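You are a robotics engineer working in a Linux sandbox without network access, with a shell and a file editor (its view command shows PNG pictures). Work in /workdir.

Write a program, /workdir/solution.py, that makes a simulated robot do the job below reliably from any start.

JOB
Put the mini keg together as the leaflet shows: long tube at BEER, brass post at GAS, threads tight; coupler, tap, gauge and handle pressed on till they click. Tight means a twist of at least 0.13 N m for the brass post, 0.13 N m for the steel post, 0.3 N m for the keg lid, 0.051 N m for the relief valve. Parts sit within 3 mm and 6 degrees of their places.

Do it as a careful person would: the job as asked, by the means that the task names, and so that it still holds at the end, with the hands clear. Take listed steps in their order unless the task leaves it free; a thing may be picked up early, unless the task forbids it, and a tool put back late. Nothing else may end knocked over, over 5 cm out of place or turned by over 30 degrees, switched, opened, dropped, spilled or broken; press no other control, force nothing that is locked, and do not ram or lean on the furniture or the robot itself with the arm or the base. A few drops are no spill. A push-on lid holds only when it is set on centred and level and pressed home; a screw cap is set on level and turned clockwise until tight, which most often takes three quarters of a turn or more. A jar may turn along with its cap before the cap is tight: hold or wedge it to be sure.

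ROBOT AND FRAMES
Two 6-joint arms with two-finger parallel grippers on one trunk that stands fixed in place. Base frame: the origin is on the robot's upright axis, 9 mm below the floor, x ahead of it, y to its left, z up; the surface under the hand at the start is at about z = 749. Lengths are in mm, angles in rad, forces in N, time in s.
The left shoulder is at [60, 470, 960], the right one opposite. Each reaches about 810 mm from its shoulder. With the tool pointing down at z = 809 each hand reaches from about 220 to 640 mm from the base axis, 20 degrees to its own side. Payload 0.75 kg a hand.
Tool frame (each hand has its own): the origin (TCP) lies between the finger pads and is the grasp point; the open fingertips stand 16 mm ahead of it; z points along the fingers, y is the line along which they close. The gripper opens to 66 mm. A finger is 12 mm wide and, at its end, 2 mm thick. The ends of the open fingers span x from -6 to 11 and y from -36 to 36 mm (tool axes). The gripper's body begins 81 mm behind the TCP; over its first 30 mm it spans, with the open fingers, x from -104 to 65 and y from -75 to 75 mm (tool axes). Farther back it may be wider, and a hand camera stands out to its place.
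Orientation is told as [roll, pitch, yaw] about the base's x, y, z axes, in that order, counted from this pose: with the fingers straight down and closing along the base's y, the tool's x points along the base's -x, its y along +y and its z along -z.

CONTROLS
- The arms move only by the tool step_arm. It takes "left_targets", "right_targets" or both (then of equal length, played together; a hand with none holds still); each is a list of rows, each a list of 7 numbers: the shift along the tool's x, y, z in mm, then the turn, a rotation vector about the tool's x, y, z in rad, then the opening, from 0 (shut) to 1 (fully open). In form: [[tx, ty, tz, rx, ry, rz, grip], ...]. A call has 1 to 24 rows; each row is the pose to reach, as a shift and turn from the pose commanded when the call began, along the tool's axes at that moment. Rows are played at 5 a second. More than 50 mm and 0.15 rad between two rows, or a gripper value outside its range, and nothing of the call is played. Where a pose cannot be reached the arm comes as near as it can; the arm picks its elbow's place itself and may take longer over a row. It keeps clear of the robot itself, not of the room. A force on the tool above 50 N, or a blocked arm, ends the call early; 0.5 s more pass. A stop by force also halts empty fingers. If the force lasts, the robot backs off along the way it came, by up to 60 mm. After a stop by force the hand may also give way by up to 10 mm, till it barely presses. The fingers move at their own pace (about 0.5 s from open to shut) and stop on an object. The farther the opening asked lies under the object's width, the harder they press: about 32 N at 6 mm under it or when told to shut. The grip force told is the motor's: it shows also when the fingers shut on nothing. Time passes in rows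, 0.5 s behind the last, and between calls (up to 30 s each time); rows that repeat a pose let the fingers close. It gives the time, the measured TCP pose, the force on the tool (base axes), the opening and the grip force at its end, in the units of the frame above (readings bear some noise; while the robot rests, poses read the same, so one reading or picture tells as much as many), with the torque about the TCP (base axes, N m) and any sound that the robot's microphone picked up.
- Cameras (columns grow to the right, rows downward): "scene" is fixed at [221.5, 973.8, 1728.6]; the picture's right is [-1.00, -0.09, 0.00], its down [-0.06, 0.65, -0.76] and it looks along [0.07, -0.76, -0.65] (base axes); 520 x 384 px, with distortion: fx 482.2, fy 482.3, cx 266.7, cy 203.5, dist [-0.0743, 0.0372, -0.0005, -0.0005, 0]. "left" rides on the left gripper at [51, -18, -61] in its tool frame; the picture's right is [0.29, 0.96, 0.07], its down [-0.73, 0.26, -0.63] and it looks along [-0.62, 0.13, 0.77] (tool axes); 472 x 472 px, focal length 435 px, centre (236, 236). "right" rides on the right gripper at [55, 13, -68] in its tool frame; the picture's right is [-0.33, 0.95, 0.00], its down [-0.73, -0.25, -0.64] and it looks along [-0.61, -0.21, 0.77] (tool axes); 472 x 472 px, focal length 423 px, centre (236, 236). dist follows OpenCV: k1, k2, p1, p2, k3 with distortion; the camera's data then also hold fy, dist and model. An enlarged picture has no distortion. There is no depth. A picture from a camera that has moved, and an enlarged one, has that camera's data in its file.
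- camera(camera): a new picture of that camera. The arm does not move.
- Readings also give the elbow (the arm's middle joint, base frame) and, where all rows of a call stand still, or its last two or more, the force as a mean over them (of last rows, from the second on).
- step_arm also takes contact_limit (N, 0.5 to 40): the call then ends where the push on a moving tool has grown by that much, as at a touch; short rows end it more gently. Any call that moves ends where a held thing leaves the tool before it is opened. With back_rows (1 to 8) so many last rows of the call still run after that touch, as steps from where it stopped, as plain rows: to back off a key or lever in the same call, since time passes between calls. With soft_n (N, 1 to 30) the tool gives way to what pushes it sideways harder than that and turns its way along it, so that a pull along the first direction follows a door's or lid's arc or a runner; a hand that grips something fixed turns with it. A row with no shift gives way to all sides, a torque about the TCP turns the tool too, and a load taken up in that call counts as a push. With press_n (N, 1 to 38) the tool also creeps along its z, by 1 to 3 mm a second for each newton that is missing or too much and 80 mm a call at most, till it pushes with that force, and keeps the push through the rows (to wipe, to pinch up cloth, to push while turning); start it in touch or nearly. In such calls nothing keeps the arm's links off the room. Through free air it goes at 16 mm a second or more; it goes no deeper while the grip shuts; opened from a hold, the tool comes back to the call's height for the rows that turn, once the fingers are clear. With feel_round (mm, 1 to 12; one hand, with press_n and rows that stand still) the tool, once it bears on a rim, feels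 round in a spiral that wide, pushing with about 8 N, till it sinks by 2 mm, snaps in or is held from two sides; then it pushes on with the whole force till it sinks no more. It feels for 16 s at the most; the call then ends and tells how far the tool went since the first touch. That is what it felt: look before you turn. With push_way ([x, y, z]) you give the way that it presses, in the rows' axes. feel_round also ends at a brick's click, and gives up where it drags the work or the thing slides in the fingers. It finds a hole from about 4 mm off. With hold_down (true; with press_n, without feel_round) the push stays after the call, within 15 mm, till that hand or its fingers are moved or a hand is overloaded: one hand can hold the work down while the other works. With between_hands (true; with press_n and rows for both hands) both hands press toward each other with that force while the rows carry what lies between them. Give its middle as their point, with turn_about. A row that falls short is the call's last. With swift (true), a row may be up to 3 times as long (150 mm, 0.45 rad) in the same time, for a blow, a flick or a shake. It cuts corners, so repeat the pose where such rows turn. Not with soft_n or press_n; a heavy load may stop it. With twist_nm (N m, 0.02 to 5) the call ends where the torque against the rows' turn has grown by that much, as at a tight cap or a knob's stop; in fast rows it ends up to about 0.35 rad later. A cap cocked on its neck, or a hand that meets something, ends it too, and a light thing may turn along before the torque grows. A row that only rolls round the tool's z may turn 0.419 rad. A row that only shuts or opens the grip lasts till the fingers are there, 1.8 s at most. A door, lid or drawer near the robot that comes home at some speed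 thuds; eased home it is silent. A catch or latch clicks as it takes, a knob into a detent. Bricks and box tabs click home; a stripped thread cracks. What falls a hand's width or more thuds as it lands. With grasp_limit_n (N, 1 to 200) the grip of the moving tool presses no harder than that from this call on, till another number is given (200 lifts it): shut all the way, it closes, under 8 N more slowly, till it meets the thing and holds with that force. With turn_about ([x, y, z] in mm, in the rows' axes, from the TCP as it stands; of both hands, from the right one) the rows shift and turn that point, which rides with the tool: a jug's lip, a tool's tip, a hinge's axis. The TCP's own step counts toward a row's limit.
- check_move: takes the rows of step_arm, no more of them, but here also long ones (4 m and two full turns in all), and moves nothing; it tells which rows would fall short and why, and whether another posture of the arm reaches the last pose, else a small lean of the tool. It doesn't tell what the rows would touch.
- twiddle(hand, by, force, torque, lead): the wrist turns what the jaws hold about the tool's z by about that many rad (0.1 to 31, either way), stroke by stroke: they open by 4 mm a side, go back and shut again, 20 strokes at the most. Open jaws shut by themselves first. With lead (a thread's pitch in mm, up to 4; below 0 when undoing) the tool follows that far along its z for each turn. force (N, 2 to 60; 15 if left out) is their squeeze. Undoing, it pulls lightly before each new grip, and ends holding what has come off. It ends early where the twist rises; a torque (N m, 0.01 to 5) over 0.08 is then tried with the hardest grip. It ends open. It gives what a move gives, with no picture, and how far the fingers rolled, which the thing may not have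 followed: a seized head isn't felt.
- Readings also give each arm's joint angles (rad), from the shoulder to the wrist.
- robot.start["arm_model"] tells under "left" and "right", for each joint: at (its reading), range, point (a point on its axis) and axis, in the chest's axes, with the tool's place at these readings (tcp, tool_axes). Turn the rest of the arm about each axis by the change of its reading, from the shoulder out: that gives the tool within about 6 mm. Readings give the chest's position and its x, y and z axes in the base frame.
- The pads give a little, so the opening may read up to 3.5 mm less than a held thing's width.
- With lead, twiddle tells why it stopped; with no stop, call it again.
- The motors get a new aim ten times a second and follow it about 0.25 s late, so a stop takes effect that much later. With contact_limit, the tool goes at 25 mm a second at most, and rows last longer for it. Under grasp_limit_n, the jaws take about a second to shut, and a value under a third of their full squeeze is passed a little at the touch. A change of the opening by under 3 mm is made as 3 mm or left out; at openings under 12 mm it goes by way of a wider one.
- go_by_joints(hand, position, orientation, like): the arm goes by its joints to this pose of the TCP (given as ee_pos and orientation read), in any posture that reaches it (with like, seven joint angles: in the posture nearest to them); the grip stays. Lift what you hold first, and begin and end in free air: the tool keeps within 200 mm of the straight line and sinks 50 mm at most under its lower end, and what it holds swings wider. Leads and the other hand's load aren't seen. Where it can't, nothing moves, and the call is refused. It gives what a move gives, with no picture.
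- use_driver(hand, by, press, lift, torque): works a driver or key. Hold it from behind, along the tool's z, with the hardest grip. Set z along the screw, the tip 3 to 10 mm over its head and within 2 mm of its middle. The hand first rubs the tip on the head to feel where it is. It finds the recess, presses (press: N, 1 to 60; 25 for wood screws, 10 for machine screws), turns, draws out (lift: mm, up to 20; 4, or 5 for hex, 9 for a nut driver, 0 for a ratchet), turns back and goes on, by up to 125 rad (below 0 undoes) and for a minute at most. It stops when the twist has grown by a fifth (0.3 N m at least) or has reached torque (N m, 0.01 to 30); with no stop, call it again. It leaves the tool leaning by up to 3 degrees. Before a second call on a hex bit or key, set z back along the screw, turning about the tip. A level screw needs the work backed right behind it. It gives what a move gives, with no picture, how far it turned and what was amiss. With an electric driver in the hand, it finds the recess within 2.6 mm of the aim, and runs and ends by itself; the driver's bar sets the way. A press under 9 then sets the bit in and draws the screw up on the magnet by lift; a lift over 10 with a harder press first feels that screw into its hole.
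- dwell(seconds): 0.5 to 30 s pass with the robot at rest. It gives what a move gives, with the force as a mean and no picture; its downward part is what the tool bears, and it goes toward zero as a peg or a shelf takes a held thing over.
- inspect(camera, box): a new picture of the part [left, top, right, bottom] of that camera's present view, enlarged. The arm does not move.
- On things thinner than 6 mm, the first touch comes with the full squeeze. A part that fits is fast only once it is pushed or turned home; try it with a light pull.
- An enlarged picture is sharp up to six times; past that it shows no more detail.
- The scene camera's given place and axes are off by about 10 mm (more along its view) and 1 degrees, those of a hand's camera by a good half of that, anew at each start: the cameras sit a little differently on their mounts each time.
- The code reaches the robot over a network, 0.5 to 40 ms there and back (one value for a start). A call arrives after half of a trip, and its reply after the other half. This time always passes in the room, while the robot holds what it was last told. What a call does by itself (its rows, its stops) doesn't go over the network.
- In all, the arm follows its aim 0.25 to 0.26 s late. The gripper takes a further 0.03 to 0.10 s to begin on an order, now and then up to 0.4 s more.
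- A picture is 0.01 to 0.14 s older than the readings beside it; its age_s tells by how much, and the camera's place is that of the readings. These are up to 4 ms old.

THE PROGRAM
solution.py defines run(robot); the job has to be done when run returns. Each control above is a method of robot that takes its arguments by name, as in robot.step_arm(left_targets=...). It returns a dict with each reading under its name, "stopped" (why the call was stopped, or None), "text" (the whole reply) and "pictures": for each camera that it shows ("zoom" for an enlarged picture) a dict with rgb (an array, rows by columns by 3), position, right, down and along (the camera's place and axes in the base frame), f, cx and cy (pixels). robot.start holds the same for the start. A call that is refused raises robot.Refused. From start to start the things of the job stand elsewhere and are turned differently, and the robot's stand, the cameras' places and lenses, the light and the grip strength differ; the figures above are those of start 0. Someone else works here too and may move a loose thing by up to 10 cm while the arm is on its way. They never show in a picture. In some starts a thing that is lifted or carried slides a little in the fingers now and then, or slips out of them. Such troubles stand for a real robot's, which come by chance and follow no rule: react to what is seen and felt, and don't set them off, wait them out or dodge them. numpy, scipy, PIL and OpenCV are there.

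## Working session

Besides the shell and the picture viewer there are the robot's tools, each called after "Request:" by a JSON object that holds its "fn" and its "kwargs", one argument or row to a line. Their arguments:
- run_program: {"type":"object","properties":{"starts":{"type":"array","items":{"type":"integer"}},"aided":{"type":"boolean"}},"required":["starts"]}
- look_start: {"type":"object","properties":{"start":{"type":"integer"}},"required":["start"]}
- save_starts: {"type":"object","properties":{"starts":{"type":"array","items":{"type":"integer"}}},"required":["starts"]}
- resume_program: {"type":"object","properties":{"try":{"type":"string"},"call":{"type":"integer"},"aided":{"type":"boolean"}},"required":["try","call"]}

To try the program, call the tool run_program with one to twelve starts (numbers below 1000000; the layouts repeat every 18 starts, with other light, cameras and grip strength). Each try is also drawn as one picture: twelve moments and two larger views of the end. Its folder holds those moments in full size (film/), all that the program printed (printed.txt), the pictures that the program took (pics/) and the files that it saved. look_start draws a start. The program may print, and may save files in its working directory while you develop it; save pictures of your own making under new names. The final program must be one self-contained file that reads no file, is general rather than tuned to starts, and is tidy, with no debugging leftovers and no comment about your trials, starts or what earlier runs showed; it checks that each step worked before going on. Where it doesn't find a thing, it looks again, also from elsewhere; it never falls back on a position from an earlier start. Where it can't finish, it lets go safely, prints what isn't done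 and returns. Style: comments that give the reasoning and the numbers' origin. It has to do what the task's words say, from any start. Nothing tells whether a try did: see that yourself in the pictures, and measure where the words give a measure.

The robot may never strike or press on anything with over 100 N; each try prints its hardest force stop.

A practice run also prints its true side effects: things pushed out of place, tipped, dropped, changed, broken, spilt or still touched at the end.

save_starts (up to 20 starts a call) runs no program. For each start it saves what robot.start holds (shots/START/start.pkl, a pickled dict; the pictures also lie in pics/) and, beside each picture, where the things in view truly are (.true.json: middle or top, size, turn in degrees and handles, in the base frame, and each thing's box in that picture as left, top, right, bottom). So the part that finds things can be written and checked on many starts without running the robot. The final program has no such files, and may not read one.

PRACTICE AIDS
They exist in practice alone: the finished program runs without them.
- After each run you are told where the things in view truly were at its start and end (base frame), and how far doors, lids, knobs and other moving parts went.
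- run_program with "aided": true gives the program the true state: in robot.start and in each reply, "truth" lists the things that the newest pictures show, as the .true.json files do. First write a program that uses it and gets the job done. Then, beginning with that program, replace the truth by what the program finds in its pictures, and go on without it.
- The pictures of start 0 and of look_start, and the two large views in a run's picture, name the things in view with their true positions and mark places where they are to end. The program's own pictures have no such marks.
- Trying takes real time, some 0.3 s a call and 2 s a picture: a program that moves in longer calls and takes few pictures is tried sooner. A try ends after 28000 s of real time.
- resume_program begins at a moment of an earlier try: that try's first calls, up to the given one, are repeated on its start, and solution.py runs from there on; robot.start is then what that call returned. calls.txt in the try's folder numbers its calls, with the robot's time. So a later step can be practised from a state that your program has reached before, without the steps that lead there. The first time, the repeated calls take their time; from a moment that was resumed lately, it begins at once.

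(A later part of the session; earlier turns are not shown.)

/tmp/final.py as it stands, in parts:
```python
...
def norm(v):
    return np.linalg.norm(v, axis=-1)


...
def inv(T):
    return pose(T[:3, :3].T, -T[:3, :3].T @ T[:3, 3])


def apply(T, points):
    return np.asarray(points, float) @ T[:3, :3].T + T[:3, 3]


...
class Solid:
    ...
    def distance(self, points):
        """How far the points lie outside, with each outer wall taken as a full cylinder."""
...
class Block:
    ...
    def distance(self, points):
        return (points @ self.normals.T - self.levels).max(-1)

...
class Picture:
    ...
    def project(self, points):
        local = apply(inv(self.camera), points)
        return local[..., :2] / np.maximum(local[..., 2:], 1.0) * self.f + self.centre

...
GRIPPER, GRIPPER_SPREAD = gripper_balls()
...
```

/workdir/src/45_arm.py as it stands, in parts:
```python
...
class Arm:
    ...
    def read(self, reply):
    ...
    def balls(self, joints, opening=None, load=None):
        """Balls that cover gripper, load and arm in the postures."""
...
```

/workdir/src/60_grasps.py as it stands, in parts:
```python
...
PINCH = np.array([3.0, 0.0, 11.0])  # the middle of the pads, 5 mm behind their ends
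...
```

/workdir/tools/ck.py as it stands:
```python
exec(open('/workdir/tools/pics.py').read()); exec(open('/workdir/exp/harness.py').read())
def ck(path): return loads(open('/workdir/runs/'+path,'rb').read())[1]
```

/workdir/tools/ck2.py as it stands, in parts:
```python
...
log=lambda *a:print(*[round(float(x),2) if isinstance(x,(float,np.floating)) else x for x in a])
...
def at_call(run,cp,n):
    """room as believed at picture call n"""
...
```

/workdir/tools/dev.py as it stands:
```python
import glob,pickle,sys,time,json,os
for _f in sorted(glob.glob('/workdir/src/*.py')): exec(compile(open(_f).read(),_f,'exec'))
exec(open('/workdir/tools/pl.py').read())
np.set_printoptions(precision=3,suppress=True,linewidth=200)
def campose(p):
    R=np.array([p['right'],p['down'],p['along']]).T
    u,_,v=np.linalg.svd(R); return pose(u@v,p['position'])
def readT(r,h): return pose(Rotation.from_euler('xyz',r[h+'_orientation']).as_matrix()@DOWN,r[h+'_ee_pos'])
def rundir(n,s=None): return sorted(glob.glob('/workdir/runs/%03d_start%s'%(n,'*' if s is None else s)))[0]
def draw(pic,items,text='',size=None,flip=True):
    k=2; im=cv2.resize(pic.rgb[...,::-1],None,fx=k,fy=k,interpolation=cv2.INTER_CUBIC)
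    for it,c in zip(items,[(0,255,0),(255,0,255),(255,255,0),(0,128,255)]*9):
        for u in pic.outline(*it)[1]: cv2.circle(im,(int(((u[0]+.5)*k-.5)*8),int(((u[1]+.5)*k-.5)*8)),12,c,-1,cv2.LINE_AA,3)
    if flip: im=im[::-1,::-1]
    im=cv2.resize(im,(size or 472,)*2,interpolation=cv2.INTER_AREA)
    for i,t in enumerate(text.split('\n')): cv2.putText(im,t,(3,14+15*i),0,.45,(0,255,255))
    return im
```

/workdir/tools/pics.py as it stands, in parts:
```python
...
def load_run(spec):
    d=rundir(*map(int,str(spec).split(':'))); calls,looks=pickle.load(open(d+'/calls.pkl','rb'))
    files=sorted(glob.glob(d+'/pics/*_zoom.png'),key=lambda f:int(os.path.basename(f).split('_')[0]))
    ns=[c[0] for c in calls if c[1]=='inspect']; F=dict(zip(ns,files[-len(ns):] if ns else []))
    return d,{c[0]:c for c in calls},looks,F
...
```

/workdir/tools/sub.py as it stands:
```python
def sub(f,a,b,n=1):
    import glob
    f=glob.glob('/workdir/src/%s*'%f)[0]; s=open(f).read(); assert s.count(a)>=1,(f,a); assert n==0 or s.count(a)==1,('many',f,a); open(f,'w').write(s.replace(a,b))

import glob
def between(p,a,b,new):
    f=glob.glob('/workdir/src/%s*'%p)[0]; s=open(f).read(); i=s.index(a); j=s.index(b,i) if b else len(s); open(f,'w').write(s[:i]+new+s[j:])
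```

```bash
cd /workdir && cat src/60*
```

```text
# ---------------------------------------------------------------------------
# Choosing grasps. A lying part has to be stood up on its way, so the grasp must
# suit both the place where it lies and the place where it goes.
# ---------------------------------------------------------------------------
PINCH = np.array([3.0, 0.0, 11.0])  # the middle of the pads, 5 mm behind their ends
BACK_OFF = 40.0  # the hand comes and goes along its fingers from this far
LIFT = 45.0  # clears the rack, which is up to 33 mm high
SPINS = np.arange(24) * np.pi / 12


def turns_about_z(angles):
    T = np.zeros((len(angles), 4, 4)) + np.eye(4)
    T[:, :3, :3] = spins(EZ, angles)
    return T


def opening_for(width, play=14):
    return np.minimum(width + play, WIDEST)


def pinch_pose(height, spin, tilt, flip):
    R = rz(spin) @ ry(-tilt) @ DOWN @ rz(flip)
    return pose(R, EZ * height - R @ PINCH)


@functools.lru_cache(maxsize=None)
def list_grasps(part, scale):
    """Rows of tool pose in the part's frame, width, family and cost.

    Grasps of a round part that differ only by a spin about its axis are one family.
    """
    rows = []
    asides = (SEAL_WALL, -SEAL_WALL) if part.name == "seal" else (0,)
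    choices = itertools.product(PINCHES[part.name], np.radians(np.arange(0, 151, 10)), (0, np.pi), asides, (False, True))
    for family, ((height, width, drawback), tilt, flip, aside, shallow) in enumerate(choices, 1):
        if shallow and (tilt < 0.5 or part.name in ("seal", "lid")):
            continue
        # Where the table is in the way, the pads' leading corner passes the part's axis by only 2 to 3.4 mm.
        short = shallow * (5 * (np.sin(tilt) + abs(np.cos(tilt))) - np.clip(width * scale / 2 - 1.8, 2, 3.4))
        near = part.skin[np.abs(part.skin[:, 2] - height * scale) < 45]
        for number, spin in enumerate(SPINS):
            T = shifted(pinch_pose(height * scale, spin, tilt, flip) @ at(0, aside * scale, 0), -short * direction(spin, 0))
            # What the closing fingers, taken 1 mm wider, meet first must be the pinch, not a flange or a barb.
            x, y, z = apply(inv(T), near).T
            behind = 16 - z
            beside = np.max([-behind, -1.8 - 0.344 * behind - x, x - 8.3 - 0.2 * behind], axis=0)
            if aside or abs(2 * np.max((np.abs(y) - 0.05 * behind)[beside < 1], initial=0) + 0.3 - width * scale) < 1.2:
                cost = tilt * {"seal": 3.0, "lid": 1.0}.get(part.name, 0.05)  # flat parts are best taken from above
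                cost += drawback + 1.5 * shallow
                cost += (T[2, 0] < -0.1) * height / 100  # with its camera underneath, the hand can't see the seat
                # A finger close under a barb or spout would lift the part when it is drawn back.
                overhang = (np.abs(y) > width * scale / 2 + 4) & (near[:, 2] > height * scale) & (not aside)
                cost += 8 * ramp(np.min(beside[overhang], initial=9), 7, 3)
                rows.append((T, width * scale, family * len(SPINS) + number * (part.name in POINTED), cost))
    return rows


class Grasps:
    """All grasps of a part. The one in which it is held, if it is, comes first."""

    def __init__(self, room, part):
        rows = list_grasps(part, room.scale)
        for arm in room.arms:
            if arm.held is part:
                turns = turns_about_z(SPINS[:1] if part.name in POINTED else SPINS)
                rows = [(turn @ inv(part.in_hand) @ at(0, 0, -2), arm.width, 0, 0.0) for turn in turns] + rows  # 2 mm are forgiven
        self.poses, self.widths, self.families, self.costs = map(np.array, zip(*rows))

    def best_of_family(self, costs):
        best = np.full(self.families.max() + 1, np.inf)
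        np.minimum.at(best, self.families, costs)
        return best[self.families]


def reach_costs(arm, tools, openings, rise, ignore, back=BACK_OFF):
    """How awkward each tool pose is (infinite where it can't be worked in), and the posture for it.

    The hand must also be free to back off from there and to rise. A stretched elbow is dear, as it moves in jerks.
    """
    stations = np.stack([tools, tools @ at(0, 0, -back), at(0, 0, rise) @ tools, at(0, 0, rise / 3) @ tools], 1)
    joints = np.swapaxes(arm.chain.solutions(stations), 1, 2)
    room_left, bend = leeway(joints).min(2), np.abs(joints[..., 4]).min(2)
    costs = (0.05 / (np.abs(room_left) + 0.05) + 0.2 / np.maximum(bend - 0.2, 0.01)
             + 0.15 / np.maximum(joints[:, :, [0, 3], 2].min(2) - 0.35, 0.1) ** 2 + 0.02 * norm(joints[:, :, 0] - arm.joints))
    costs[(room_left < 0) | (bend < STRAIGHT_WRIST + 0.05) | (np.ptp(joints, axis=2).max(2) > 1.2)] = np.inf
    rows, branch = np.arange(len(tools)), costs.argmin(1)
    costs, joints, openings = costs[rows, branch], joints[rows, branch], np.broadcast_to(openings, len(tools))
    for station in range(stations.shape[1]):
        left = np.flatnonzero(np.isfinite(costs))
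        if len(left):
            balls = arm.balls(joints[left, station], openings[left])
            balls[..., 3] += np.where(balls[..., 3] > 0, 6, 0)  # the fingers may come nearer than the body
            gaps = arm.room.clearance(balls, ignore, 15.0)
            costs[left] += np.where(gaps > 1.2, 1.0 / np.maximum(gaps, 1), np.inf)
    return costs, joints[:, 0]


def free_spots(room, part, count, keep_off=None):
    """Places on the table with room round them, spread over where the arms work best."""
    spots = np.array(list(itertools.product(np.arange(250, 570, 25), np.arange(-550, 551, 25), [room.table])))
    gaps = room.clearance(np.c_[spots + 5 * EZ, np.zeros(len(spots))][:, None], [part, "table"], 100.0)
    gaps = np.minimum(gaps, on_grid(distance_to(~room.top), spots) - 20)
    gaps = np.minimum(gaps, room.keg.distance(spots + 5 * EZ) - 25)
    if keep_off is not None:
        gaps = np.minimum(gaps, keep_off(spots) - 40)
    spots, gaps = spots[gaps > 50], gaps[gaps > 50]
    merits, chosen = gaps - 0.1 * np.abs(spots[:, 1]), []
    while len(chosen) < count and np.isfinite(merits).any():
        chosen.append(spots[merits.argmax()])
        merits[norm(spots - chosen[-1]) < 130] = -np.inf
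    return chosen


def table_poses(part, spots):
    """Poses in which a part can be put down at the spots, each with its extra cost."""
    yaws = turns_about_z(SPINS[::2])
    face = [part.name in POINTED, part.name in POINTED, 1]
    lying = sorted((rest for rest in part.rests if abs(rest[2, 2]) < 0.5), key=lambda rest: norm((rest - part.T)[2, :3] * face))
    poses = [(yaw @ rest, 1.0) for yaw in yaws for rest in lying[:1]]
    if part.name not in TOPPLY:
        slender = part.length > 4 * part.shape[0].r[2]
        poses += [(yaw, 2.0 if slender else 0.5) for yaw in (yaws if part.name in POINTED else yaws[:1])]
    if part.in_hand is not None:  # the last resort for one that has swung: just as it hangs under an upright hand
        hanging = pose(DOWN) @ part.in_hand
        lowest = min(apply(hanging, part.skin)[:, 2].min(), -16)
        poses += [(yaw @ at(0, 0, -lowest) @ hanging, 8.0) for yaw in yaws[::3]]
    return [(at(*spot) @ T, cost) for spot in spots for T, cost in poses]


def stopovers(room, part):
    """Poses in which a part can be put down to be taken anew."""
    found = table_poses(part, free_spots(room, part, 5))
    if part.name not in TOPPLY + ("seal", "lid", "short tube"):
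        # Beside the neck a level hand has room, as its body hangs over the keg's edge.
        found += [(room.keg.T @ at(0, side * 60 * room.scale, 0) @ T, cost + 0.5)
                  for side in (1, -1) for T, cost in table_poses(part, [np.zeros(3)])
                  if T[2, 2] == 1 and (side * T[1, 1] < 0.6 or part.name != "tap")]
    return found


class Move:
    """One arm's way with a part: the grasp, the pose to bring it to, and the postures at both ends."""

    def __init__(self, room, part, goals, rise):
        """Plan the first move of the cheapest way to one of the goals, which are poses with extra costs."""
        grasps = Grasps(room, part)

        def reach(T, height, wanted, play=14):
            costs, postures = np.full(wanted.shape, np.inf), np.zeros(wanted.shape + (6,))
            for side, arm in enumerate(room.arms):
                pick = wanted[side]
                if pick.any() and norm(T[:3, 3] - arm.shoulder) < 830 + part.length:
                    costs[side, pick], postures[side, pick] = reach_costs(
                        arm, T @ grasps.poses[pick], opening_for(grasps.widths[pick], play), height, [part])
            costs += grasps.costs
            return costs, postures, np.array([grasps.best_of_family(row) for row in costs])

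        every = np.ones((2, len(grasps.poses)), bool)
        for play in (14, 7):  # where the room is tight, the fingers open less
            here, there, _ = reach(part.T, LIFT, every & (part.in_hand is None), play)
            if np.isfinite(here).any():
                break
        here[[arm.held is part for arm in room.arms], 0] = 0
        for arm, grasp in part.shunned:
            here[room.arms.index(arm)] += 2.0 * (norm((grasps.poses - grasp)[:, :3, 2]) < 0.3)
        takeable = np.isfinite([grasps.best_of_family(row) for row in here])
        places, onward = goals, [cost for _, cost in goals]
        ends = [reach(T, rise, takeable) for T, _ in goals]
        if min(cost + (here + end[2]).min() for end, cost in zip(ends, onward)) > 5:
            stops = stopovers(room, part)
            places, onward = goals + stops, onward + [np.inf] * len(stops)
            ends = [reach(T, rise, every) for T, _ in goals] + [reach(T, LIFT, every) for T, _ in stops]
            for _ in range(2):  # up to two stopovers
                best = np.min([cost + end[2] for end, cost in zip(ends, onward)], axis=0)
                onward[len(goals):] = [cost + (end[2] + best).min() for end, (_, cost) in zip(ends[len(goals):], stops)]
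        totals = np.array([cost + here + end[2] for end, cost in zip(ends, onward)])
        end, side, first = np.unravel_index(totals.argmin(), totals.shape)
        self.cost = totals.min()
        if not np.isfinite(self.cost):
            raise Unreachable(f"no grasp brings the {part.name} to its place")
        last = np.where(grasps.families == grasps.families[first], ends[end][0][side], np.inf).argmin()
        self.arm, self.final = room.arms[side], end < len(goals)
        self.grasp, self.width, self.opening = grasps.poses[first], grasps.widths[first], opening_for(grasps.widths[first], play)
        self.target = places[end][0] @ grasps.poses[last] @ inv(self.grasp)
        self.postures = there[side, first], ends[end][1][side, last]
        log("plan", part.name, self.arm.side, self.cost, self.final, "tilt", np.arccos(-self.grasp[2, 2]), self.width, self.target[:3, 3], self.target[2, 2])
```

```bash
cd /workdir && sed -n 1356,1377p runs/051_start65/calls.txt | cut -c1-100 | grep -n inspect; tools/L 051 65 1476 2384 | grep "plan\|TROUBLE\|sits" | cut -c1-100 | awk '{printf "%s ; ", $0} /TROUBLE/{print ""}' | sed 's/sits //g' | cut -c1-900; python3 tools/pics.py 051:65 4 400 1357 1358 1359 1360 1373 1374 1375 1376
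```

```text
2:1357 1820.0 s inspect
3:1358 1820.0 s inspect
4:1359 1820.0 s inspect
5:1360 1820.1 s inspect
18:1373 1832.3 s inspect
19:1374 1832.3 s inspect
20:1375 1832.3 s inspect
21:1376 1832.3 s inspect
#1476 [0.90 23.77 0.00 0.00] ; #1476 TROUBLE the coupler does not go on  ; 
#1481 plan coupler right 0.99 True tilt 0.86 30.0 [365.55 34.41 894.72] 1.0 ; #1488 [1.38 53.06 0.00 0.02] ; #1494 [1.16 37.77 0.01 0.00] ; #1500 [0.22 35.34 0.01 0.02] ; #1518 [1.06 24.19 0.00 0.03] ; #1523 [1.76 45.04 0.01 0.04] ; #1529 [0.94 37.53 0.00 -0.03] ; #1541 [0.72 36.53 0.00 -0.00] ; #1558 [0.65 26.65 0.01 0.04] ; #1563 [1.29 44.46 0.00 0.03] ; #1571 [0.97 36.71 0.00 -0.04] ; #1589 [0.64 25.41 0.00 0.02] ; #1594 [0.75 47.18 0.00 0.03] ; #1600 [1.11 36.68 0.00 -0.02] ; #1617 [0.81 28.36 0.00 0.04] ; #1617 TROUBLE the coupler does not go on  ; 
#1622 plan coupler right 1.59 True tilt 0.87 29.2 [364.13 34.70 894.72] 1.0 ; #1629 [2.80 50.68 0.03 0.03] ; #1635 [0.65 37.64 0.01 -0.01] ; #1641 [0.19 36.80 0.01 0.00] ; #1657 [1.52 22.63 0.02 -0.00] ; #1662 [1.37 46.41 0.03 0.00] ; #1668 [1.15 38.40 0.00 -0.00] ; #1674 [0.34 35.89 0.00 -0.01] ; #1691 [1.59 27.37 0.00 0.05] ; #1696 [0.92 43.95 0.00 0.03] ; #1702 [0.92 37.21 0.01 -0.01] ; #1718 [1.59 30.32 0.01 0.03] ; #1723 [0.84 44.62 0.02 0.00] ; #1729 [1.13 38.02 0.00 -0.00] ; #1746 [1.72 24.19 0.01 0.02] ; #1746 TROUBLE the coupler does not go on  ; 
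#1751 plan coupler right 1.73 True tilt 0.90 29.2 [411.27 -451.21 746.03] -0.05 ; #1768 plan coupler right 2.33 True tilt 0.87 30.97 [363.50 35.22 894.72] 1.0 ; #1784 [1.21 50.55 0.03 0.02] ; #1790 [0.07 37.00 0.01 -0.00] ; #1807 [0.52 29.55 0.00 0.00] ; #1812 [0.66 44.87 0.00 0.01] ; #1818 [0.52 36.83 0.00 -0.01] ; #1835 [0.76 28.8 0.00 -0.01] ; #1840 [1.81 46.50 0.00 0.01] ; #1846 [0.47 36.69 0.00 -0.01] ; #1862 [0.61 27.46 0.00 -0.01] ; #1867 [0.92 47.33 0.01 -0.00] ; #1881 [1.48 37.89 0.00 0.00] ; #1887 [0.41 38.17 0.01 0.01] ; #1902 [1.1 34.95 0.00 -0.05] ; #1917 [0.23 36.13 0.00 -0.00] ; #1917 TROUBLE the coupler does not go on  ; 
#1921 plan coupler right 1.16 True tilt 0.90 30.0 [364.04 34.57 894.72] 1.0 ; #1928 [1.31 52.22 0.00 0.01] ; #1934 [0.29 39.13 0.02 0.00] ; #1951 [0.72 22.67 0.04 0.00] ; #1956 [2.42 45.02 0.04 0.00] ; #1966 [1.36 37.85 0.03 -0.01] ; #1978 [0.11 37.06 0.00 -0.00] ; #1995 [0.28 27.87 0.03 0.] ; #2000 [1.37 44.86 0.03 0.01] ; #2006 [0.95 38.67 0.03 -0.00] ; #2024 [0.48 25.00 0.03 -0.01] ; #2029 [0.83 47.54 0.02 -0.00] ; #2039 [1.00 38.21 0.02 -0.00] ; #2055 [0.52 30.67 0.03 -0.01] ; #2060 [1.04 45.47 0.03 0.00] ; #2060 TROUBLE the coupler does not go on  ; 
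#2064 plan coupler right 1.41 True tilt 0.90 29.2 [361.37 35.58 894.72] 1.0 ; #2071 [3.08 50.17 0.08 -0.01] ; #2081 [0.41 37.33 0.01 -0.01] ; #2098 [1.13 37.38 0.00 0.00] ; #2108 [1.09 38.77 0.00 -0.01] ; #2122 [0.17 37.09 0.00 -0.] ; #2137 [0.38 31.31 0.00 0.] ; #2142 [0.72 47.50 0.04 0.00] ; #2156 [0.37 37.97 0.03 -0.00] ; #2174 [1.01 33.77 0.01 0.01] ; #2179 [1.22 43.63 0.00 0.00] ; #2185 [0.97 36.90 0.01 -0.00] ; #2201 [0.63 33.74 0.01 -0.00] ; #2206 [0.52 45.22 0.02 -0.01] ; #2214 [0.74 37.50 0.01 -0.00] ; #2214 TROUBLE the coupler does not go on  ; 
#2218 plan coupler right 1.73 True tilt 0.97 29.2 [401.21 -461.27 746.03] -0.05 ; #2234 plan coupler right 2.38 True tilt 0.87 30.97 [359.24 35.79 894.72] 1.0 ; #2242 TROUBLE the right arm was stopped: stopped in row 6 (right hand): the held thing left the tool ; 
#2326 plan coupler right 3.04 True tilt 1.22 30.97 [358.8 35.95 894.72] 1.0 ; #2341 [4.14 44.00 0.12 -2.09] ; #2348 [0.58 51.81 0.00 -2.08] ; #2354 [1.74 36.83 0.01 -2.08] ; #2360 [0.49 36.62 0.00 -2.11] ; #2370 [0.42 17.46 0.00 -2.08] ; #2383 TROUBLE the left arm has no free way  ; 
8
```

View /tmp/m.png

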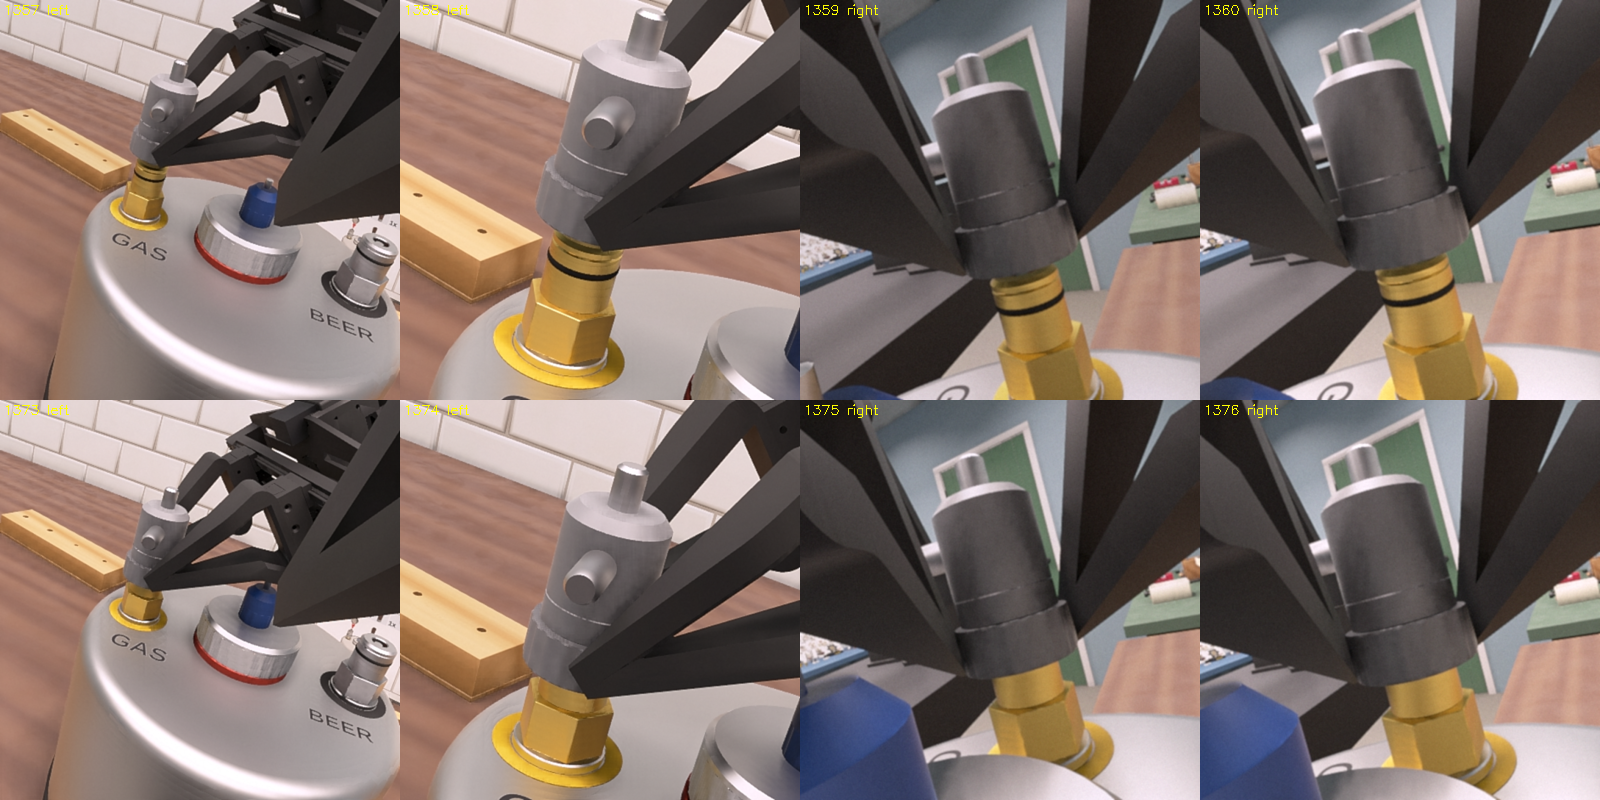

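```bash
cd /workdir && cat tools/ck2.py; sed -n 70,109p src/35*
```

```text
exec(open('/workdir/tools/ck.py').read())
import time
log=lambda *a:print(*[round(float(x),2) if isinstance(x,(float,np.floating)) else x for x in a])
def fresh(path):
    room=ck(path)
    room.parts[:2]=sorted(room.parts[:2],key=lambda p:p.name)
    for i,old in enumerate(room.parts):
        new=Part(SEATS[i],room.scale); new.T=old.T; old.__dict__=new.__dict__
    return room
def at_call(run,cp,n):
    """room as believed at picture call n"""
    room=fresh('%s/ck_%s.pkl'%(run,cp)); a,b=run.split('_start'); d,C,looks,F=load_run(a+':'+b)
    r=[c[3] for k,c in sorted(C.items()) if k<=n and 'left_ee_pos' in c[3]][-1]
    for arm in room.arms: arm.held=None; arm.read(r)
    left=list(room.parts); room.forget(*room.parts)
    for name,T,h in looks[n]['things']:
        if name=='keg': room.keg.T=T
        p=next((p for p in left if p.name==name),None)
        if p:
            left.remove(p); p.T=T; p.in_hand=None; room.things.append(p)
            if h: arm=min(room.arms,key=lambda a:norm(a.tool[:3,3]-p.centre)); arm.held=p; p.in_hand=inv(arm.tool)@T
    return room,(lambda *ns:[get_pic(looks,F,k) for k in ns])
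def why(room,p,k=3):
    g=Grasps(room,p); T=p.T@g.poses
    for arm in room.arms:
        c,J=reach_costs(arm,T,opening_for(g.widths),LIFT,room.things+['table']); ok=np.flatnonzero(np.isfinite(c)); print(arm.side,len(ok),sorted(set(np.degrees(np.arccos(-g.poses[ok,2,2])).round().tolist())))
        if len(ok):
            b=arm.balls(J[ok],opening_for(g.widths[ok])); b[...,3]+=np.where(b[...,3]>0,6,0)
            G={t if t=='table' else t.name:room.clearance(b,[o for o in room.things+['table'] if o is not t]) for t in room.things+['table'] if t is not p}
            m=np.min(list(G.values()),0)
            for i in np.argsort(-m)[:k]: print('   ',c[ok[i]].round(1),np.degrees(np.arccos(-g.poses[ok[i],2,2])).round(),apply(g.poses[ok[i]],PINCH).round(),{n:float(v[i].round(1)) for n,v in G.items() if v[i]<8})
            c2,_=reach_costs(arm,T,opening_for(g.widths),LIFT,[p]); print('  free',np.isfinite(c2).sum())
        first = self.tool(start)
        way = difference(T, first)
        count = int(max(norm(way[:3]) / step, norm(way[3:]) / 0.08)) + 1
        path = [start]
        for share in np.arange(1, count + 1) / count:
            path.append(self.nearest(nudged(first, way * share), path[-1]))
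        return np.array(path[1:])


def leeway(joints):
    return np.minimum(joints - LOWEST, HIGHEST - joints).min(-1)


def outreach(joints):
    """The sine of the wrist's lean from right over the shoulder. Near zero, rows lose the waist's angle."""
    return np.sin(joints[..., 1] + (joints[..., 2] + CRANK) / 2)


def fingers(opening):
    """The corners of the two fingers' front 41 mm, from their outlines in the hand cameras."""
    corners = np.array([(-1.8, 0, 16), (8.3, 0, 16), (8.3, 1.6, 16), (-1.8, 1.6, 16),
                        (-15.9, 3.84, -25), (15, 3.84, -25), (16.5, 19.5, -25), (-13.9, 19.5, -25)])
    return [(corners + EY * opening / 2) * [1, side, 1] for side in (1, -1)]


def gripper_balls():
    """Balls (x, y, z, radius in the tool frame) that cover the shut gripper, and how they move as it opens."""
    balls = []
    for side, finger in zip((0.5, -0.5), fingers(0)):
        ends = [np.vstack([end, (end[[0, 2]] + end[[1, 3]]) / 2]) for end in (finger[:4], finger[4:])]
        for share in (0, 0.15, 0.35, 0.6, 0.9, 1.3, 1.75):
            balls += [(*point, 0, side) for point in ends[0] + share * (ends[1] - ends[0])]
    balls += [(x, y, -96, 17, 0) for x in (-16, 16) for y in (-61, -31, 0, 31, 61)]  # the fingers' rail
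    balls += [(55, y, z, 15, 0) for y in (-12, 12) for z in (-75, -95)]  # the camera
    balls += [(x, 0, -115, 30, 0) for x in (-45, -85)]  # the bracket opposite it
    balls = np.array(balls + [(0, 0, z, 40, 0) for z in (-130, -165, -200)])
    return balls[:, :4], np.outer(balls[:, 4], [0, 1, 0, 0])


GRIPPER, GRIPPER_SPREAD = gripper_balls()
```

```bash
cd /workdir && cat > /tmp/a.py <<'E'
exec(open('tools/ck2.py').read())
np.set_printoptions(precision=1,suppress=True,linewidth=150)
import re
for run,cp,name in (('051_start65','p8','coupler'),('051_start66','p8','coupler')):
    a,b=run.split('_start'); d,C,looks,F=load_run(a+':'+b)
    L=open('runs/'+run+'/log.txt').read().split('===== coupler')[1].split('CHECKPOINT')[0].splitlines()
    last=None;k=0
    for l in L:
        if ' lower ' in l: last=l
        if ' sits ' in l and last:
            n=int(l.split()[0][1:]); k+=1
            if k%3==1 or '66' in run:
                room,_=at_call(run,cp,n); arm=next(x for x in room.arms if x.held)
                B=arm.balls(arm.joints,arm.width)[0]
                out=[]
                for t in room.things:
                    if t.in_hand is None:
                        g=t.distance(B[:,:3])-B[:,3]; i=g.argmin()
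                        if g[i]<16 and t.name!='brass post' and t.name!='poppet':
                            near=apply(inv(arm.tool)@t.T,t.skin[norm(apply(t.T,t.skin)-B[i,:3]).argmin()]) if hasattr(t,'skin') else ''
                            out.append('%s %.1f at %s'%(t.name,g[i],near))
                print(n,re.search(r'\[.*?\]',last)[0],re.search(r'\[.*?\]',l)[0],out)
            last=None
    print(arm.side,arm.mount[:3,3],arm.mount[:3,2]*10)
E
python3 /tmp/a.py | cut -c1-230
```

```text
1376 [-0.346  0.413  4.099] [ 0.49  26.835  0.003  0.048] ['valve 13.4 at [ 32.   32.5 -34. ]']
1476 [0.256 0.373 5.645] [ 0.902 23.77   0.009  0.001] ['short tube 14.7 at [17.8 -7.  24.3]', 'valve 12.8 at [ 31.2  23.7 -35.5]']
1589 [0.433 0.873 4.942] [ 0.647 25.416  0.008  0.024] ['valve 13.3 at [ 30.5  24.7 -41.5]']
1691 [-0.571  0.413  6.557] [ 1.592 27.371  0.008  0.051] ['steel post 15.5 at [ 76.1  34.5 -79.1]', 'lid 12.6 at [ 66.9  15.6 -49.4]', 'valve 12.3 at [ 31.3  19.8 -37.3]']
1784 [ 1.315  0.715 -0.049] [ 1.215 50.555  0.034  0.023] []
1862 [-0.029 -0.043  6.734] [ 0.616 27.467  0.008 -0.017] ['valve 12.5 at [ 28.7  31.2 -37.7]']
1951 [-0.104  0.375  7.527] [ 0.724 22.677  0.041  0.003] ['keg 13.8 at ', 'short tube 12.5 at [16.1 -7.4 22.7]', 'lid 14.7 at [ 60.6  19.6 -45.7]', 'valve 7.6 at [ 27.2  35.3 -35.6]']
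2055 [-0.1    0.482  8.65 ] [ 0.524 30.673  0.031 -0.019] ['valve 14.2 at [ 31.5  32.2 -36.3]']
2174 [ 0.845 -0.128 11.17 ] [ 1.013 33.773  0.015  0.016] ['valve 10.8 at [ 27.9  32.7 -36. ]']
2370 [0.533 0.201 0.531] [ 0.427 17.467  0.005 -2.087] ['keg 15.0 at ', 'short tube 13.8 at [19.8 -6.8 16.7]']
right [ 49.1  13.9 -62.5] [-6.2 -1.4  7.7]
1183 [ 0.06   0.161 -0.265] [ 2.298 51.993  0.021  0.001] []
1214 [-0.316 -0.423  4.691] [ 0.54  25.194  0.008  0.042] ['valve 11.2 at [ 29.2  33.2 -39.3]']
1273 [-0.148 -0.437  5.32 ] [ 1.44  28.337  0.004 -0.004] ['valve 13.2 at [ 32.2  33.7 -34. ]']
1327 [0.28  0.598 5.576] [ 0.837 26.493  0.014 -0.056] ['valve 11.9 at [ 31.7  35.2 -35.2]']
1354 [ 0.169 -0.735 15.862] [ 0.871 36.115  0.007 -0.06 ] []
1372 [-0.165  0.004  2.792] [ 0.959 27.887  0.007  0.074] ['valve 12.2 at [ 29.3  32.4 -39.3]']
1404 [ 0.11  -0.898  5.416] [ 0.803 26.539  0.011 -0.023] ['short tube 15.9 at [19.5 -8.3 25.2]', 'valve 12.0 at [ 30.8  33.  -34.4]']
1436 [-0.142  0.106  6.585] [ 1.639 27.35   0.003 -0.   ] ['valve 12.3 at [ 31.9  34.9 -35. ]']
1478 [ 0.167 -0.695  6.89 ] [ 0.819 26.426  0.003 -0.049] ['valve 11.8 at [ 31.5  35.3 -35.2]']
1522 [-0.938 -0.317  5.343] [ 1.042 28.257  0.011 -0.04 ] ['valve 13.1 at [ 33.2  36.  -35.5]']
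1549 [ 0.543 -0.471  9.824] [ 0.84  32.059  0.011 -0.054] []
1580 [ 0.322 -0.773  5.479] [ 1.311 27.595  0.01   0.034] ['valve 11.5 at [ 29.6  33.3 -38.8]']
1617 [ 0.252  0.217 -0.232] [ 3.715 42.476  0.018 -0.054] []
1669 [-0.213 -0.402  5.131] [ 0.547 25.129  0.016  0.029] ['valve 6.6 at [ 25.2  40.1 -34.7]']
1700 [-0.511 -0.359  1.155] [ 0.389 17.235  0.006  0.01 ] ['keg 10.0 at ', 'short tube 8.7 at [11.7 -7.6 19.5]', 'lid 8.4 at [21.3 29.7 -5.4]', 'valve 1.1 at [ 19.7  40.7 -38. ]']
left [ 56.7 -13.3 -71.1] [-5.4  1.7  8.2]
```

```bash
cd /workdir && cat > /tmp/a.py <<'E'
exec(open('tools/ck2.py').read())
np.set_printoptions(precision=1,suppress=True,linewidth=150)
for run,ns in (('051_start65',(1376,1476,1589,1862,1951,2055,2174)),('051_start66',(1214,1273,1372,1669,1700))):
    for n in ns:
        room,_=at_call(run,'p8',n); arm=next(x for x in room.arms if x.held); K=inv(arm.tool)@room.keg.T; s=room.scale
        print(n,'post top',apply(K,np.array([62.8,0,33.8])*s),'valve top',apply(K,np.array([0,0,46.3])*s),'up',K[:3,2]*10,'tips',apply(inv(K),PINCH)/s,'pinch on part',apply(inv(arm.held.in_hand),PINCH)/s)
E
python3 /tmp/a.py | cut -c1-230; python3 tools/pics.py 051:66 4 400 1211 1212 1213 1214 1697 1698 1699 1700 -o
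```

```text
1376 post top [ 79.3  58.  -75.2] valve top [ 31.7  29.2 -40.4] up [-7.5  0.1 -6.6] tips [-62.9   0.   34.2] pinch on part [-0.6 -0.1  6.6]
1476 post top [ 78.7  54.9 -77.6] valve top [ 30.7  27.3 -42.2] up [-7.6  0.2 -6.5] tips [-62.8  -0.7  32.6] pinch on part [-0.5 -0.7  5.1]
1589 post top [ 79.9  48.4 -80.2] valve top [ 31.7  24.4 -42.6] up [-7.7 -0.  -6.4] tips [-62.7   0.6  34.2] pinch on part [-0.   0.   6.5]
1862 post top [ 75.4  62.2 -74.1] valve top [ 30.1  31.  -38.4] up [-7.8  0.1 -6.2] tips [-61.9  -0.1  36.5] pinch on part [0.4 0.3 6.9]
1951 post top [ 72.   61.8 -77.4] valve top [ 26.   31.  -42.1] up [-7.8  0.3 -6.2] tips [-62.   -0.3  30.5] pinch on part [0.1 0.3 5.4]
2055 post top [ 78.5  63.  -72.5] valve top [ 32.8  32.  -36.9] up [-7.8  0.2 -6.2] tips [-62.8   0.6  39.1] pinch on part [0.5 0.2 6.4]
2174 post top [ 71.2  64.9 -75.5] valve top [ 29.2  32.5 -36.8] up [-8.3  0.1 -5.6] tips [-61.6   0.7  41.1] pinch on part [0.9 0.6 6.9]
1214 post top [ 77.1  63.4 -76. ] valve top [ 29.9  32.2 -40.9] up [-7.6  0.  -6.5] tips [-62.8   0.8  33.5] pinch on part [-0.3  0.   6.7]
1273 post top [ 79.2  60.1 -76.8] valve top [ 31.7  30.1 -40.9] up [-7.6 -0.  -6.5] tips [-63.    0.1  35.1] pinch on part [-0.5  0.2  6.7]
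1372 post top [ 77.7  63.6 -75.4] valve top [ 30.7  32.3 -40.2] up [-7.6 -0.  -6.5] tips [-62.9   1.   34.8] pinch on part [0.2 0.8 8.8]
1669 post top [ 69.5  81.5 -65.5] valve top [ 26.6  40.2 -35.6] up [-7.5 -0.1 -6.6] tips [-62.2  -0.5  34.3] pinch on part [ 0.8 -0.6  6.6]
1700 post top [ 59.9  85.5 -69.1] valve top [ 18.   42.3 -40.5] up [-7.5 -0.  -6.6] tips [-62.1  -0.3  24.7] pinch on part [ 1.3 -0.2  6.5]
8
```

View /tmp/m.png

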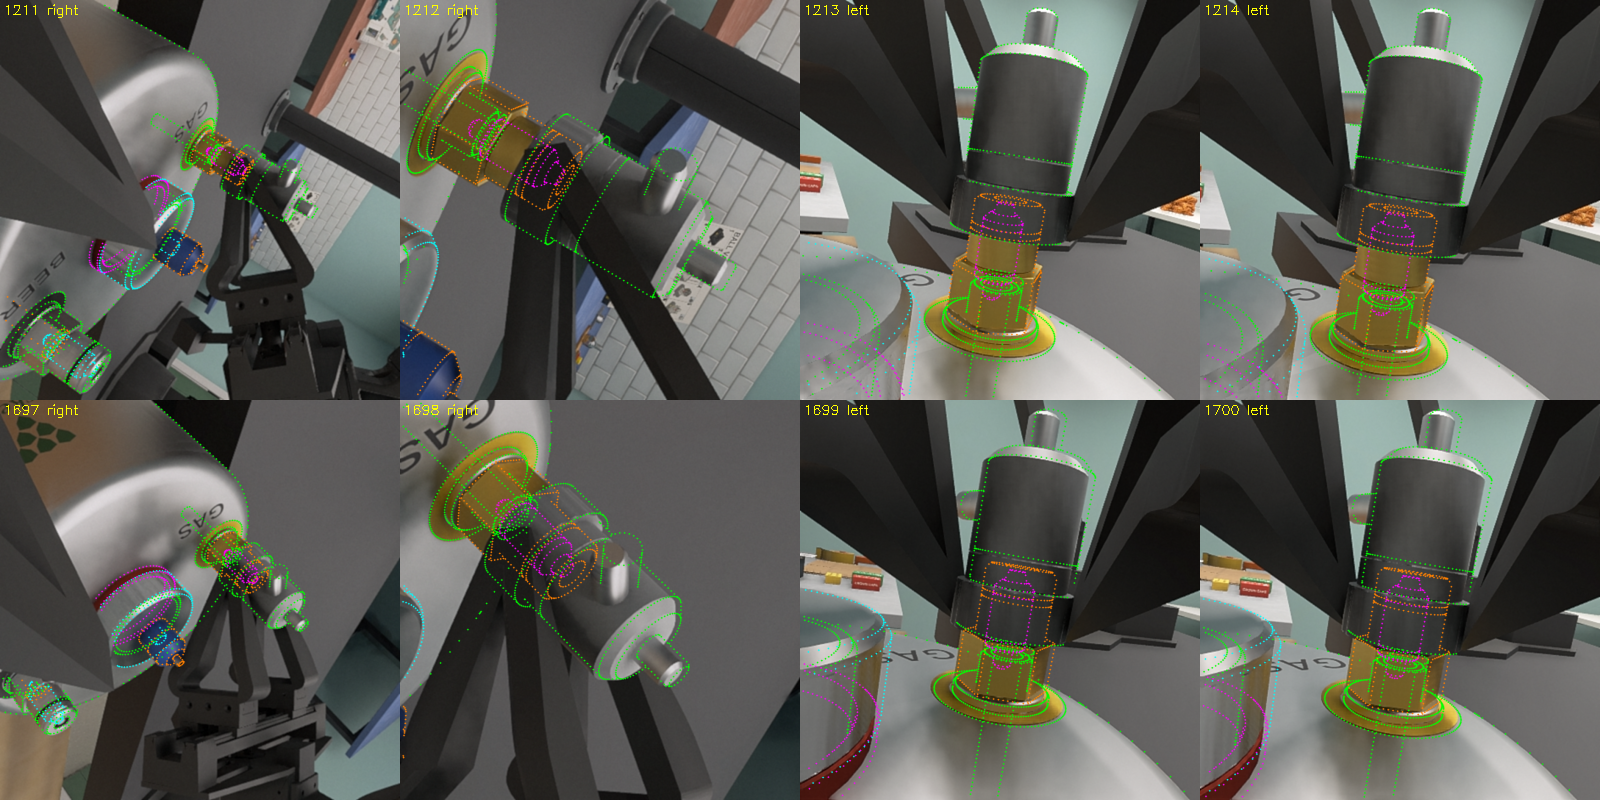

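```bash
cd /workdir && cat > /tmp/a.py <<'E'
import glob,re
for d in sorted(glob.glob('/workdir/runs/0[45][471]_start*')):
    if '041' in d: continue
    T=open(d+'/log.txt').read()
    for name in ('coupler','tap'):
        if '===== '+name not in T: continue
        L=T.split('===== '+name)[1].split('CHECKPOINT')[0].splitlines()
        out=[];prev=None;plan=''
        for l in L:
            n=int(l.split()[0][1:]) if l.startswith('#') else 0
            if prev and not(' lower ' in l and n==prev[0]+1): out.append('%.0f'%prev[1]); prev=None
            if ' plan ' in l:
                w=l.split(); final='True' in l; out.append('<%s t%s w%.0f>'%('F' if final else 'stop',w[w.index('tilt')+1][:4],float(w[w.index('tilt')+2])))
            if ' lower ' in l and final: prev=(n,float(re.search(r'\[(.*?)\]',l)[1].split()[2]))
        if any(o[0]!='<' and float(o)>2 for o in out): print(d[-2:],name,' '.join(out)[:330])
E
python3 /tmp/a.py; python3 tools/pics.py 051:66 2 800 1211 1666
```

```text
37 tap <F t1.39 w33> 16 0
62 coupler <F t1.39 w31> 16 1
63 coupler <F t1.39 w32> 4 4 4 4 -0
65 coupler <F t0.87 w31> 4 4 10 4 5 6 5 5 17 17 17 5 17 19 6 6 <F t0.86 w30> 4 4 4 4 5 5 4 5 6 5 5 5 5 11 16 5 <F t0.87 w29> 17 4 4 5 7 7 7 7 3 5 3 9 3 4 4 3 <F t0.90 w29> -0 <F t0.87 w31> 7 7 7 7 16 7 7 6 7 7 7 7 8 8 8 15 14 5 6 13 <F t0.90 w30> 17 8 8 8 6 11 9 6 7 7 7 7 7 6 7 9 <F t0.90 w29> 11 11 11 16 11 11 11 10 11 11 16 11 11 16 11 1
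66 coupler <stop t2.44 w31> <F t0.87 w31> 5 5 5 5 6 5 12 5 <F t0.87 w30> 5 5 5 6 6 5 11 16 6 9 14 3 5 6 9 5 6 7 7 7 <F t0.86 w30> 7 12 14 7 5 5 10 5 5 4 5 10 6 5 13 5 <F t0.85 w30> -0 <F t0.87 w31> 5 5 5 5 1
67 tap <F t1.04 w30> 15 15 0
2
```

View /tmp/m.png

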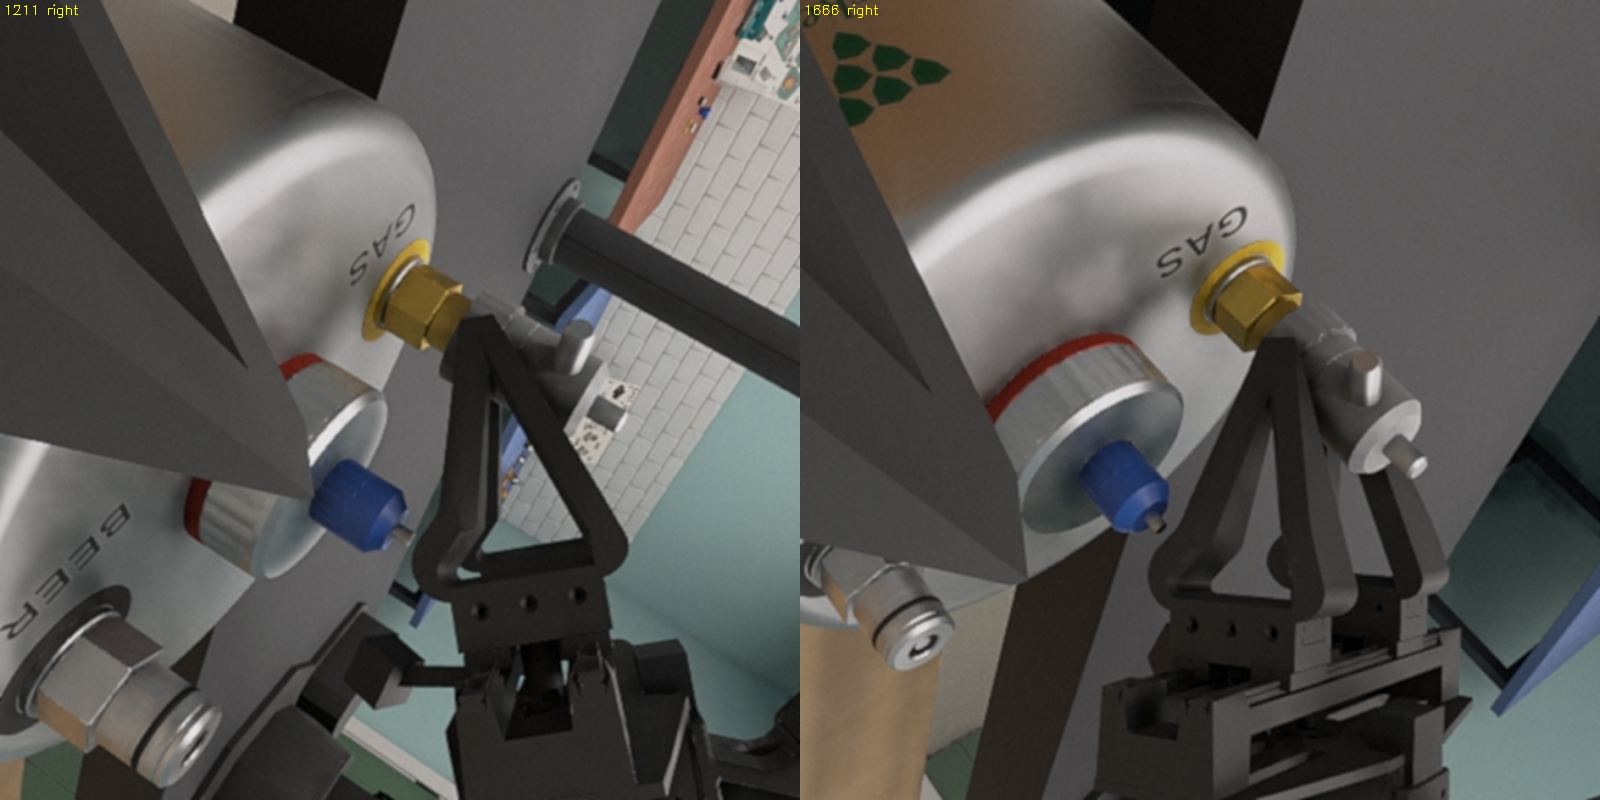

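```bash
cd /workdir && cat > tools/gr.py <<'E'
exec(open('tools/ck2.py').read())
out=[]
for run,n in (('051_start66',1211),('051_start66',1666),('051_start65',1373)):
    room,pics=at_call(run,'p8',n); arm=next(x for x in room.arms if x.held); p=pics(n)[0]
    import glob
    img=np.ascontiguousarray((np.clip(p.rgb/ (1 if p.rgb.max()<2 else 255),0,1)**0.6*255).astype(np.uint8)[...,::-1]); k=640/img.shape[0]; img=cv2.resize(img,None,fx=k,fy=k)
    B=arm.balls(arm.joints,arm.width)[0]
    for b in B[:len(GRIPPER)]:
        u=p.project(b[:3])*k
        if np.abs(u).max()<3000:
            r=norm(p.project(b[:3]+p.camera[:3,0]*b[3])*k-u)
            cv2.circle(img,tuple(u.astype(int)),int(max(r,2)),(0,255,0) if b[3]==0 else (0,160,255),-1 if b[3]==0 else 1)
    out.append(img[::-1,::-1])
cv2.imwrite('/tmp/m.png',np.hstack(out))
E
python3 tools/gr.py
```

```text
(no output)
```

View /tmp/m.png

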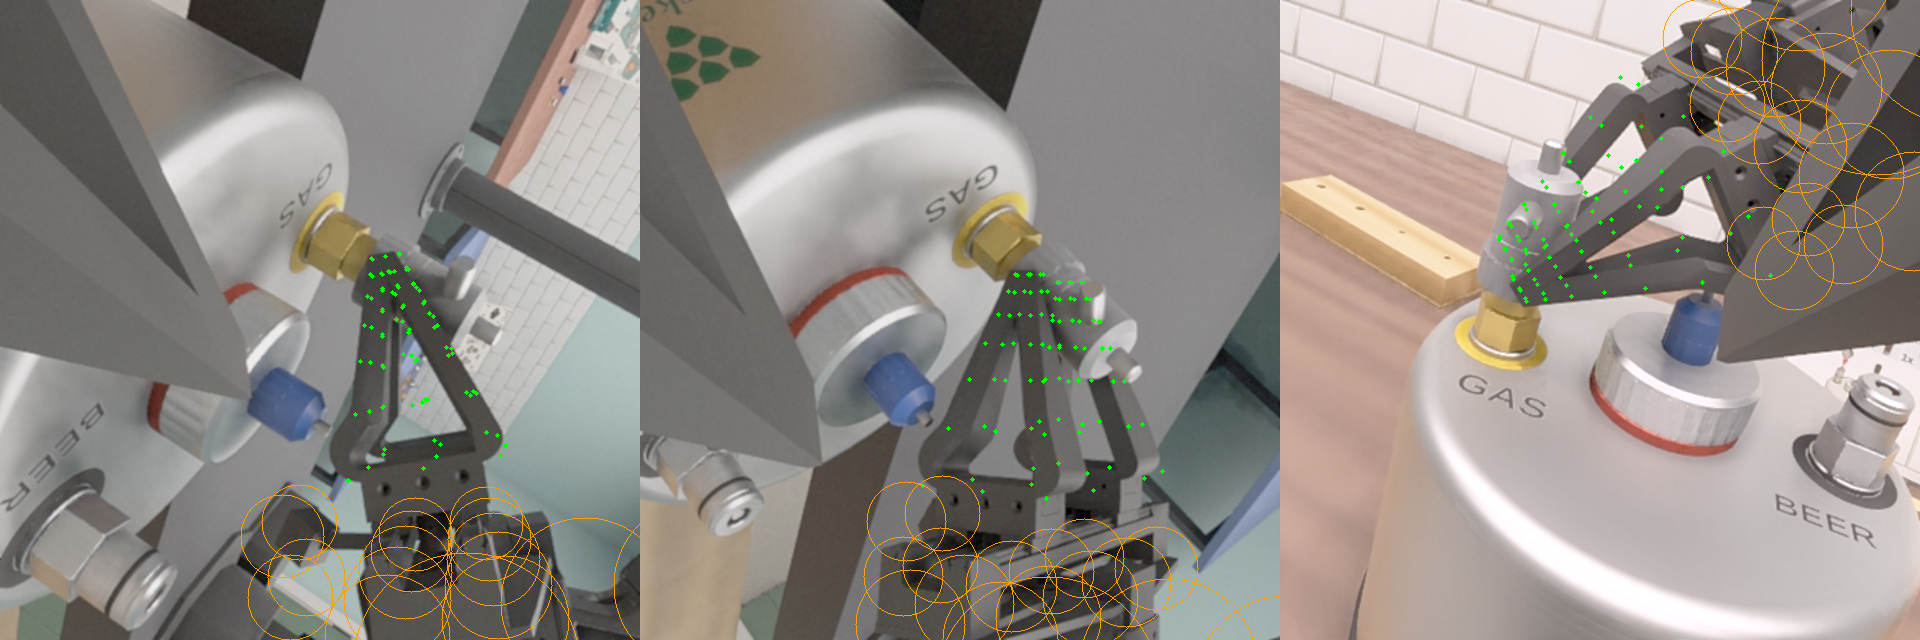

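```bash
cd /workdir && cat > /tmp/e.py <<'E'
exec(open('tools/sub.py').read())
sub('35','''        for share in (0, 0.15, 0.35, 0.6, 0.9, 1.3, 1.75):
            balls += [(*point, 0, side) for point in ends[0] + share * (ends[1] - ends[0])]
''','''        for share in (0, 0.15, 0.32, 0.5, 0.7, 0.9):
            balls += [(*point, 0, side) for point in ends[0] + share * (ends[1] - ends[0])]
        knuckles = [(14, -29, 5), (-11, -29, 5), (20, -43, 6), (-17, -45, 6), (9, -65, 8), (-9, -65, 8)]
        balls += [(x, 2 * side * y, z, radius, side) for x, z, radius in knuckles for y in (10, 20)]
''')
E
python3 /tmp/e.py; python3 tools/gr.py
```

```text
(no output)
```

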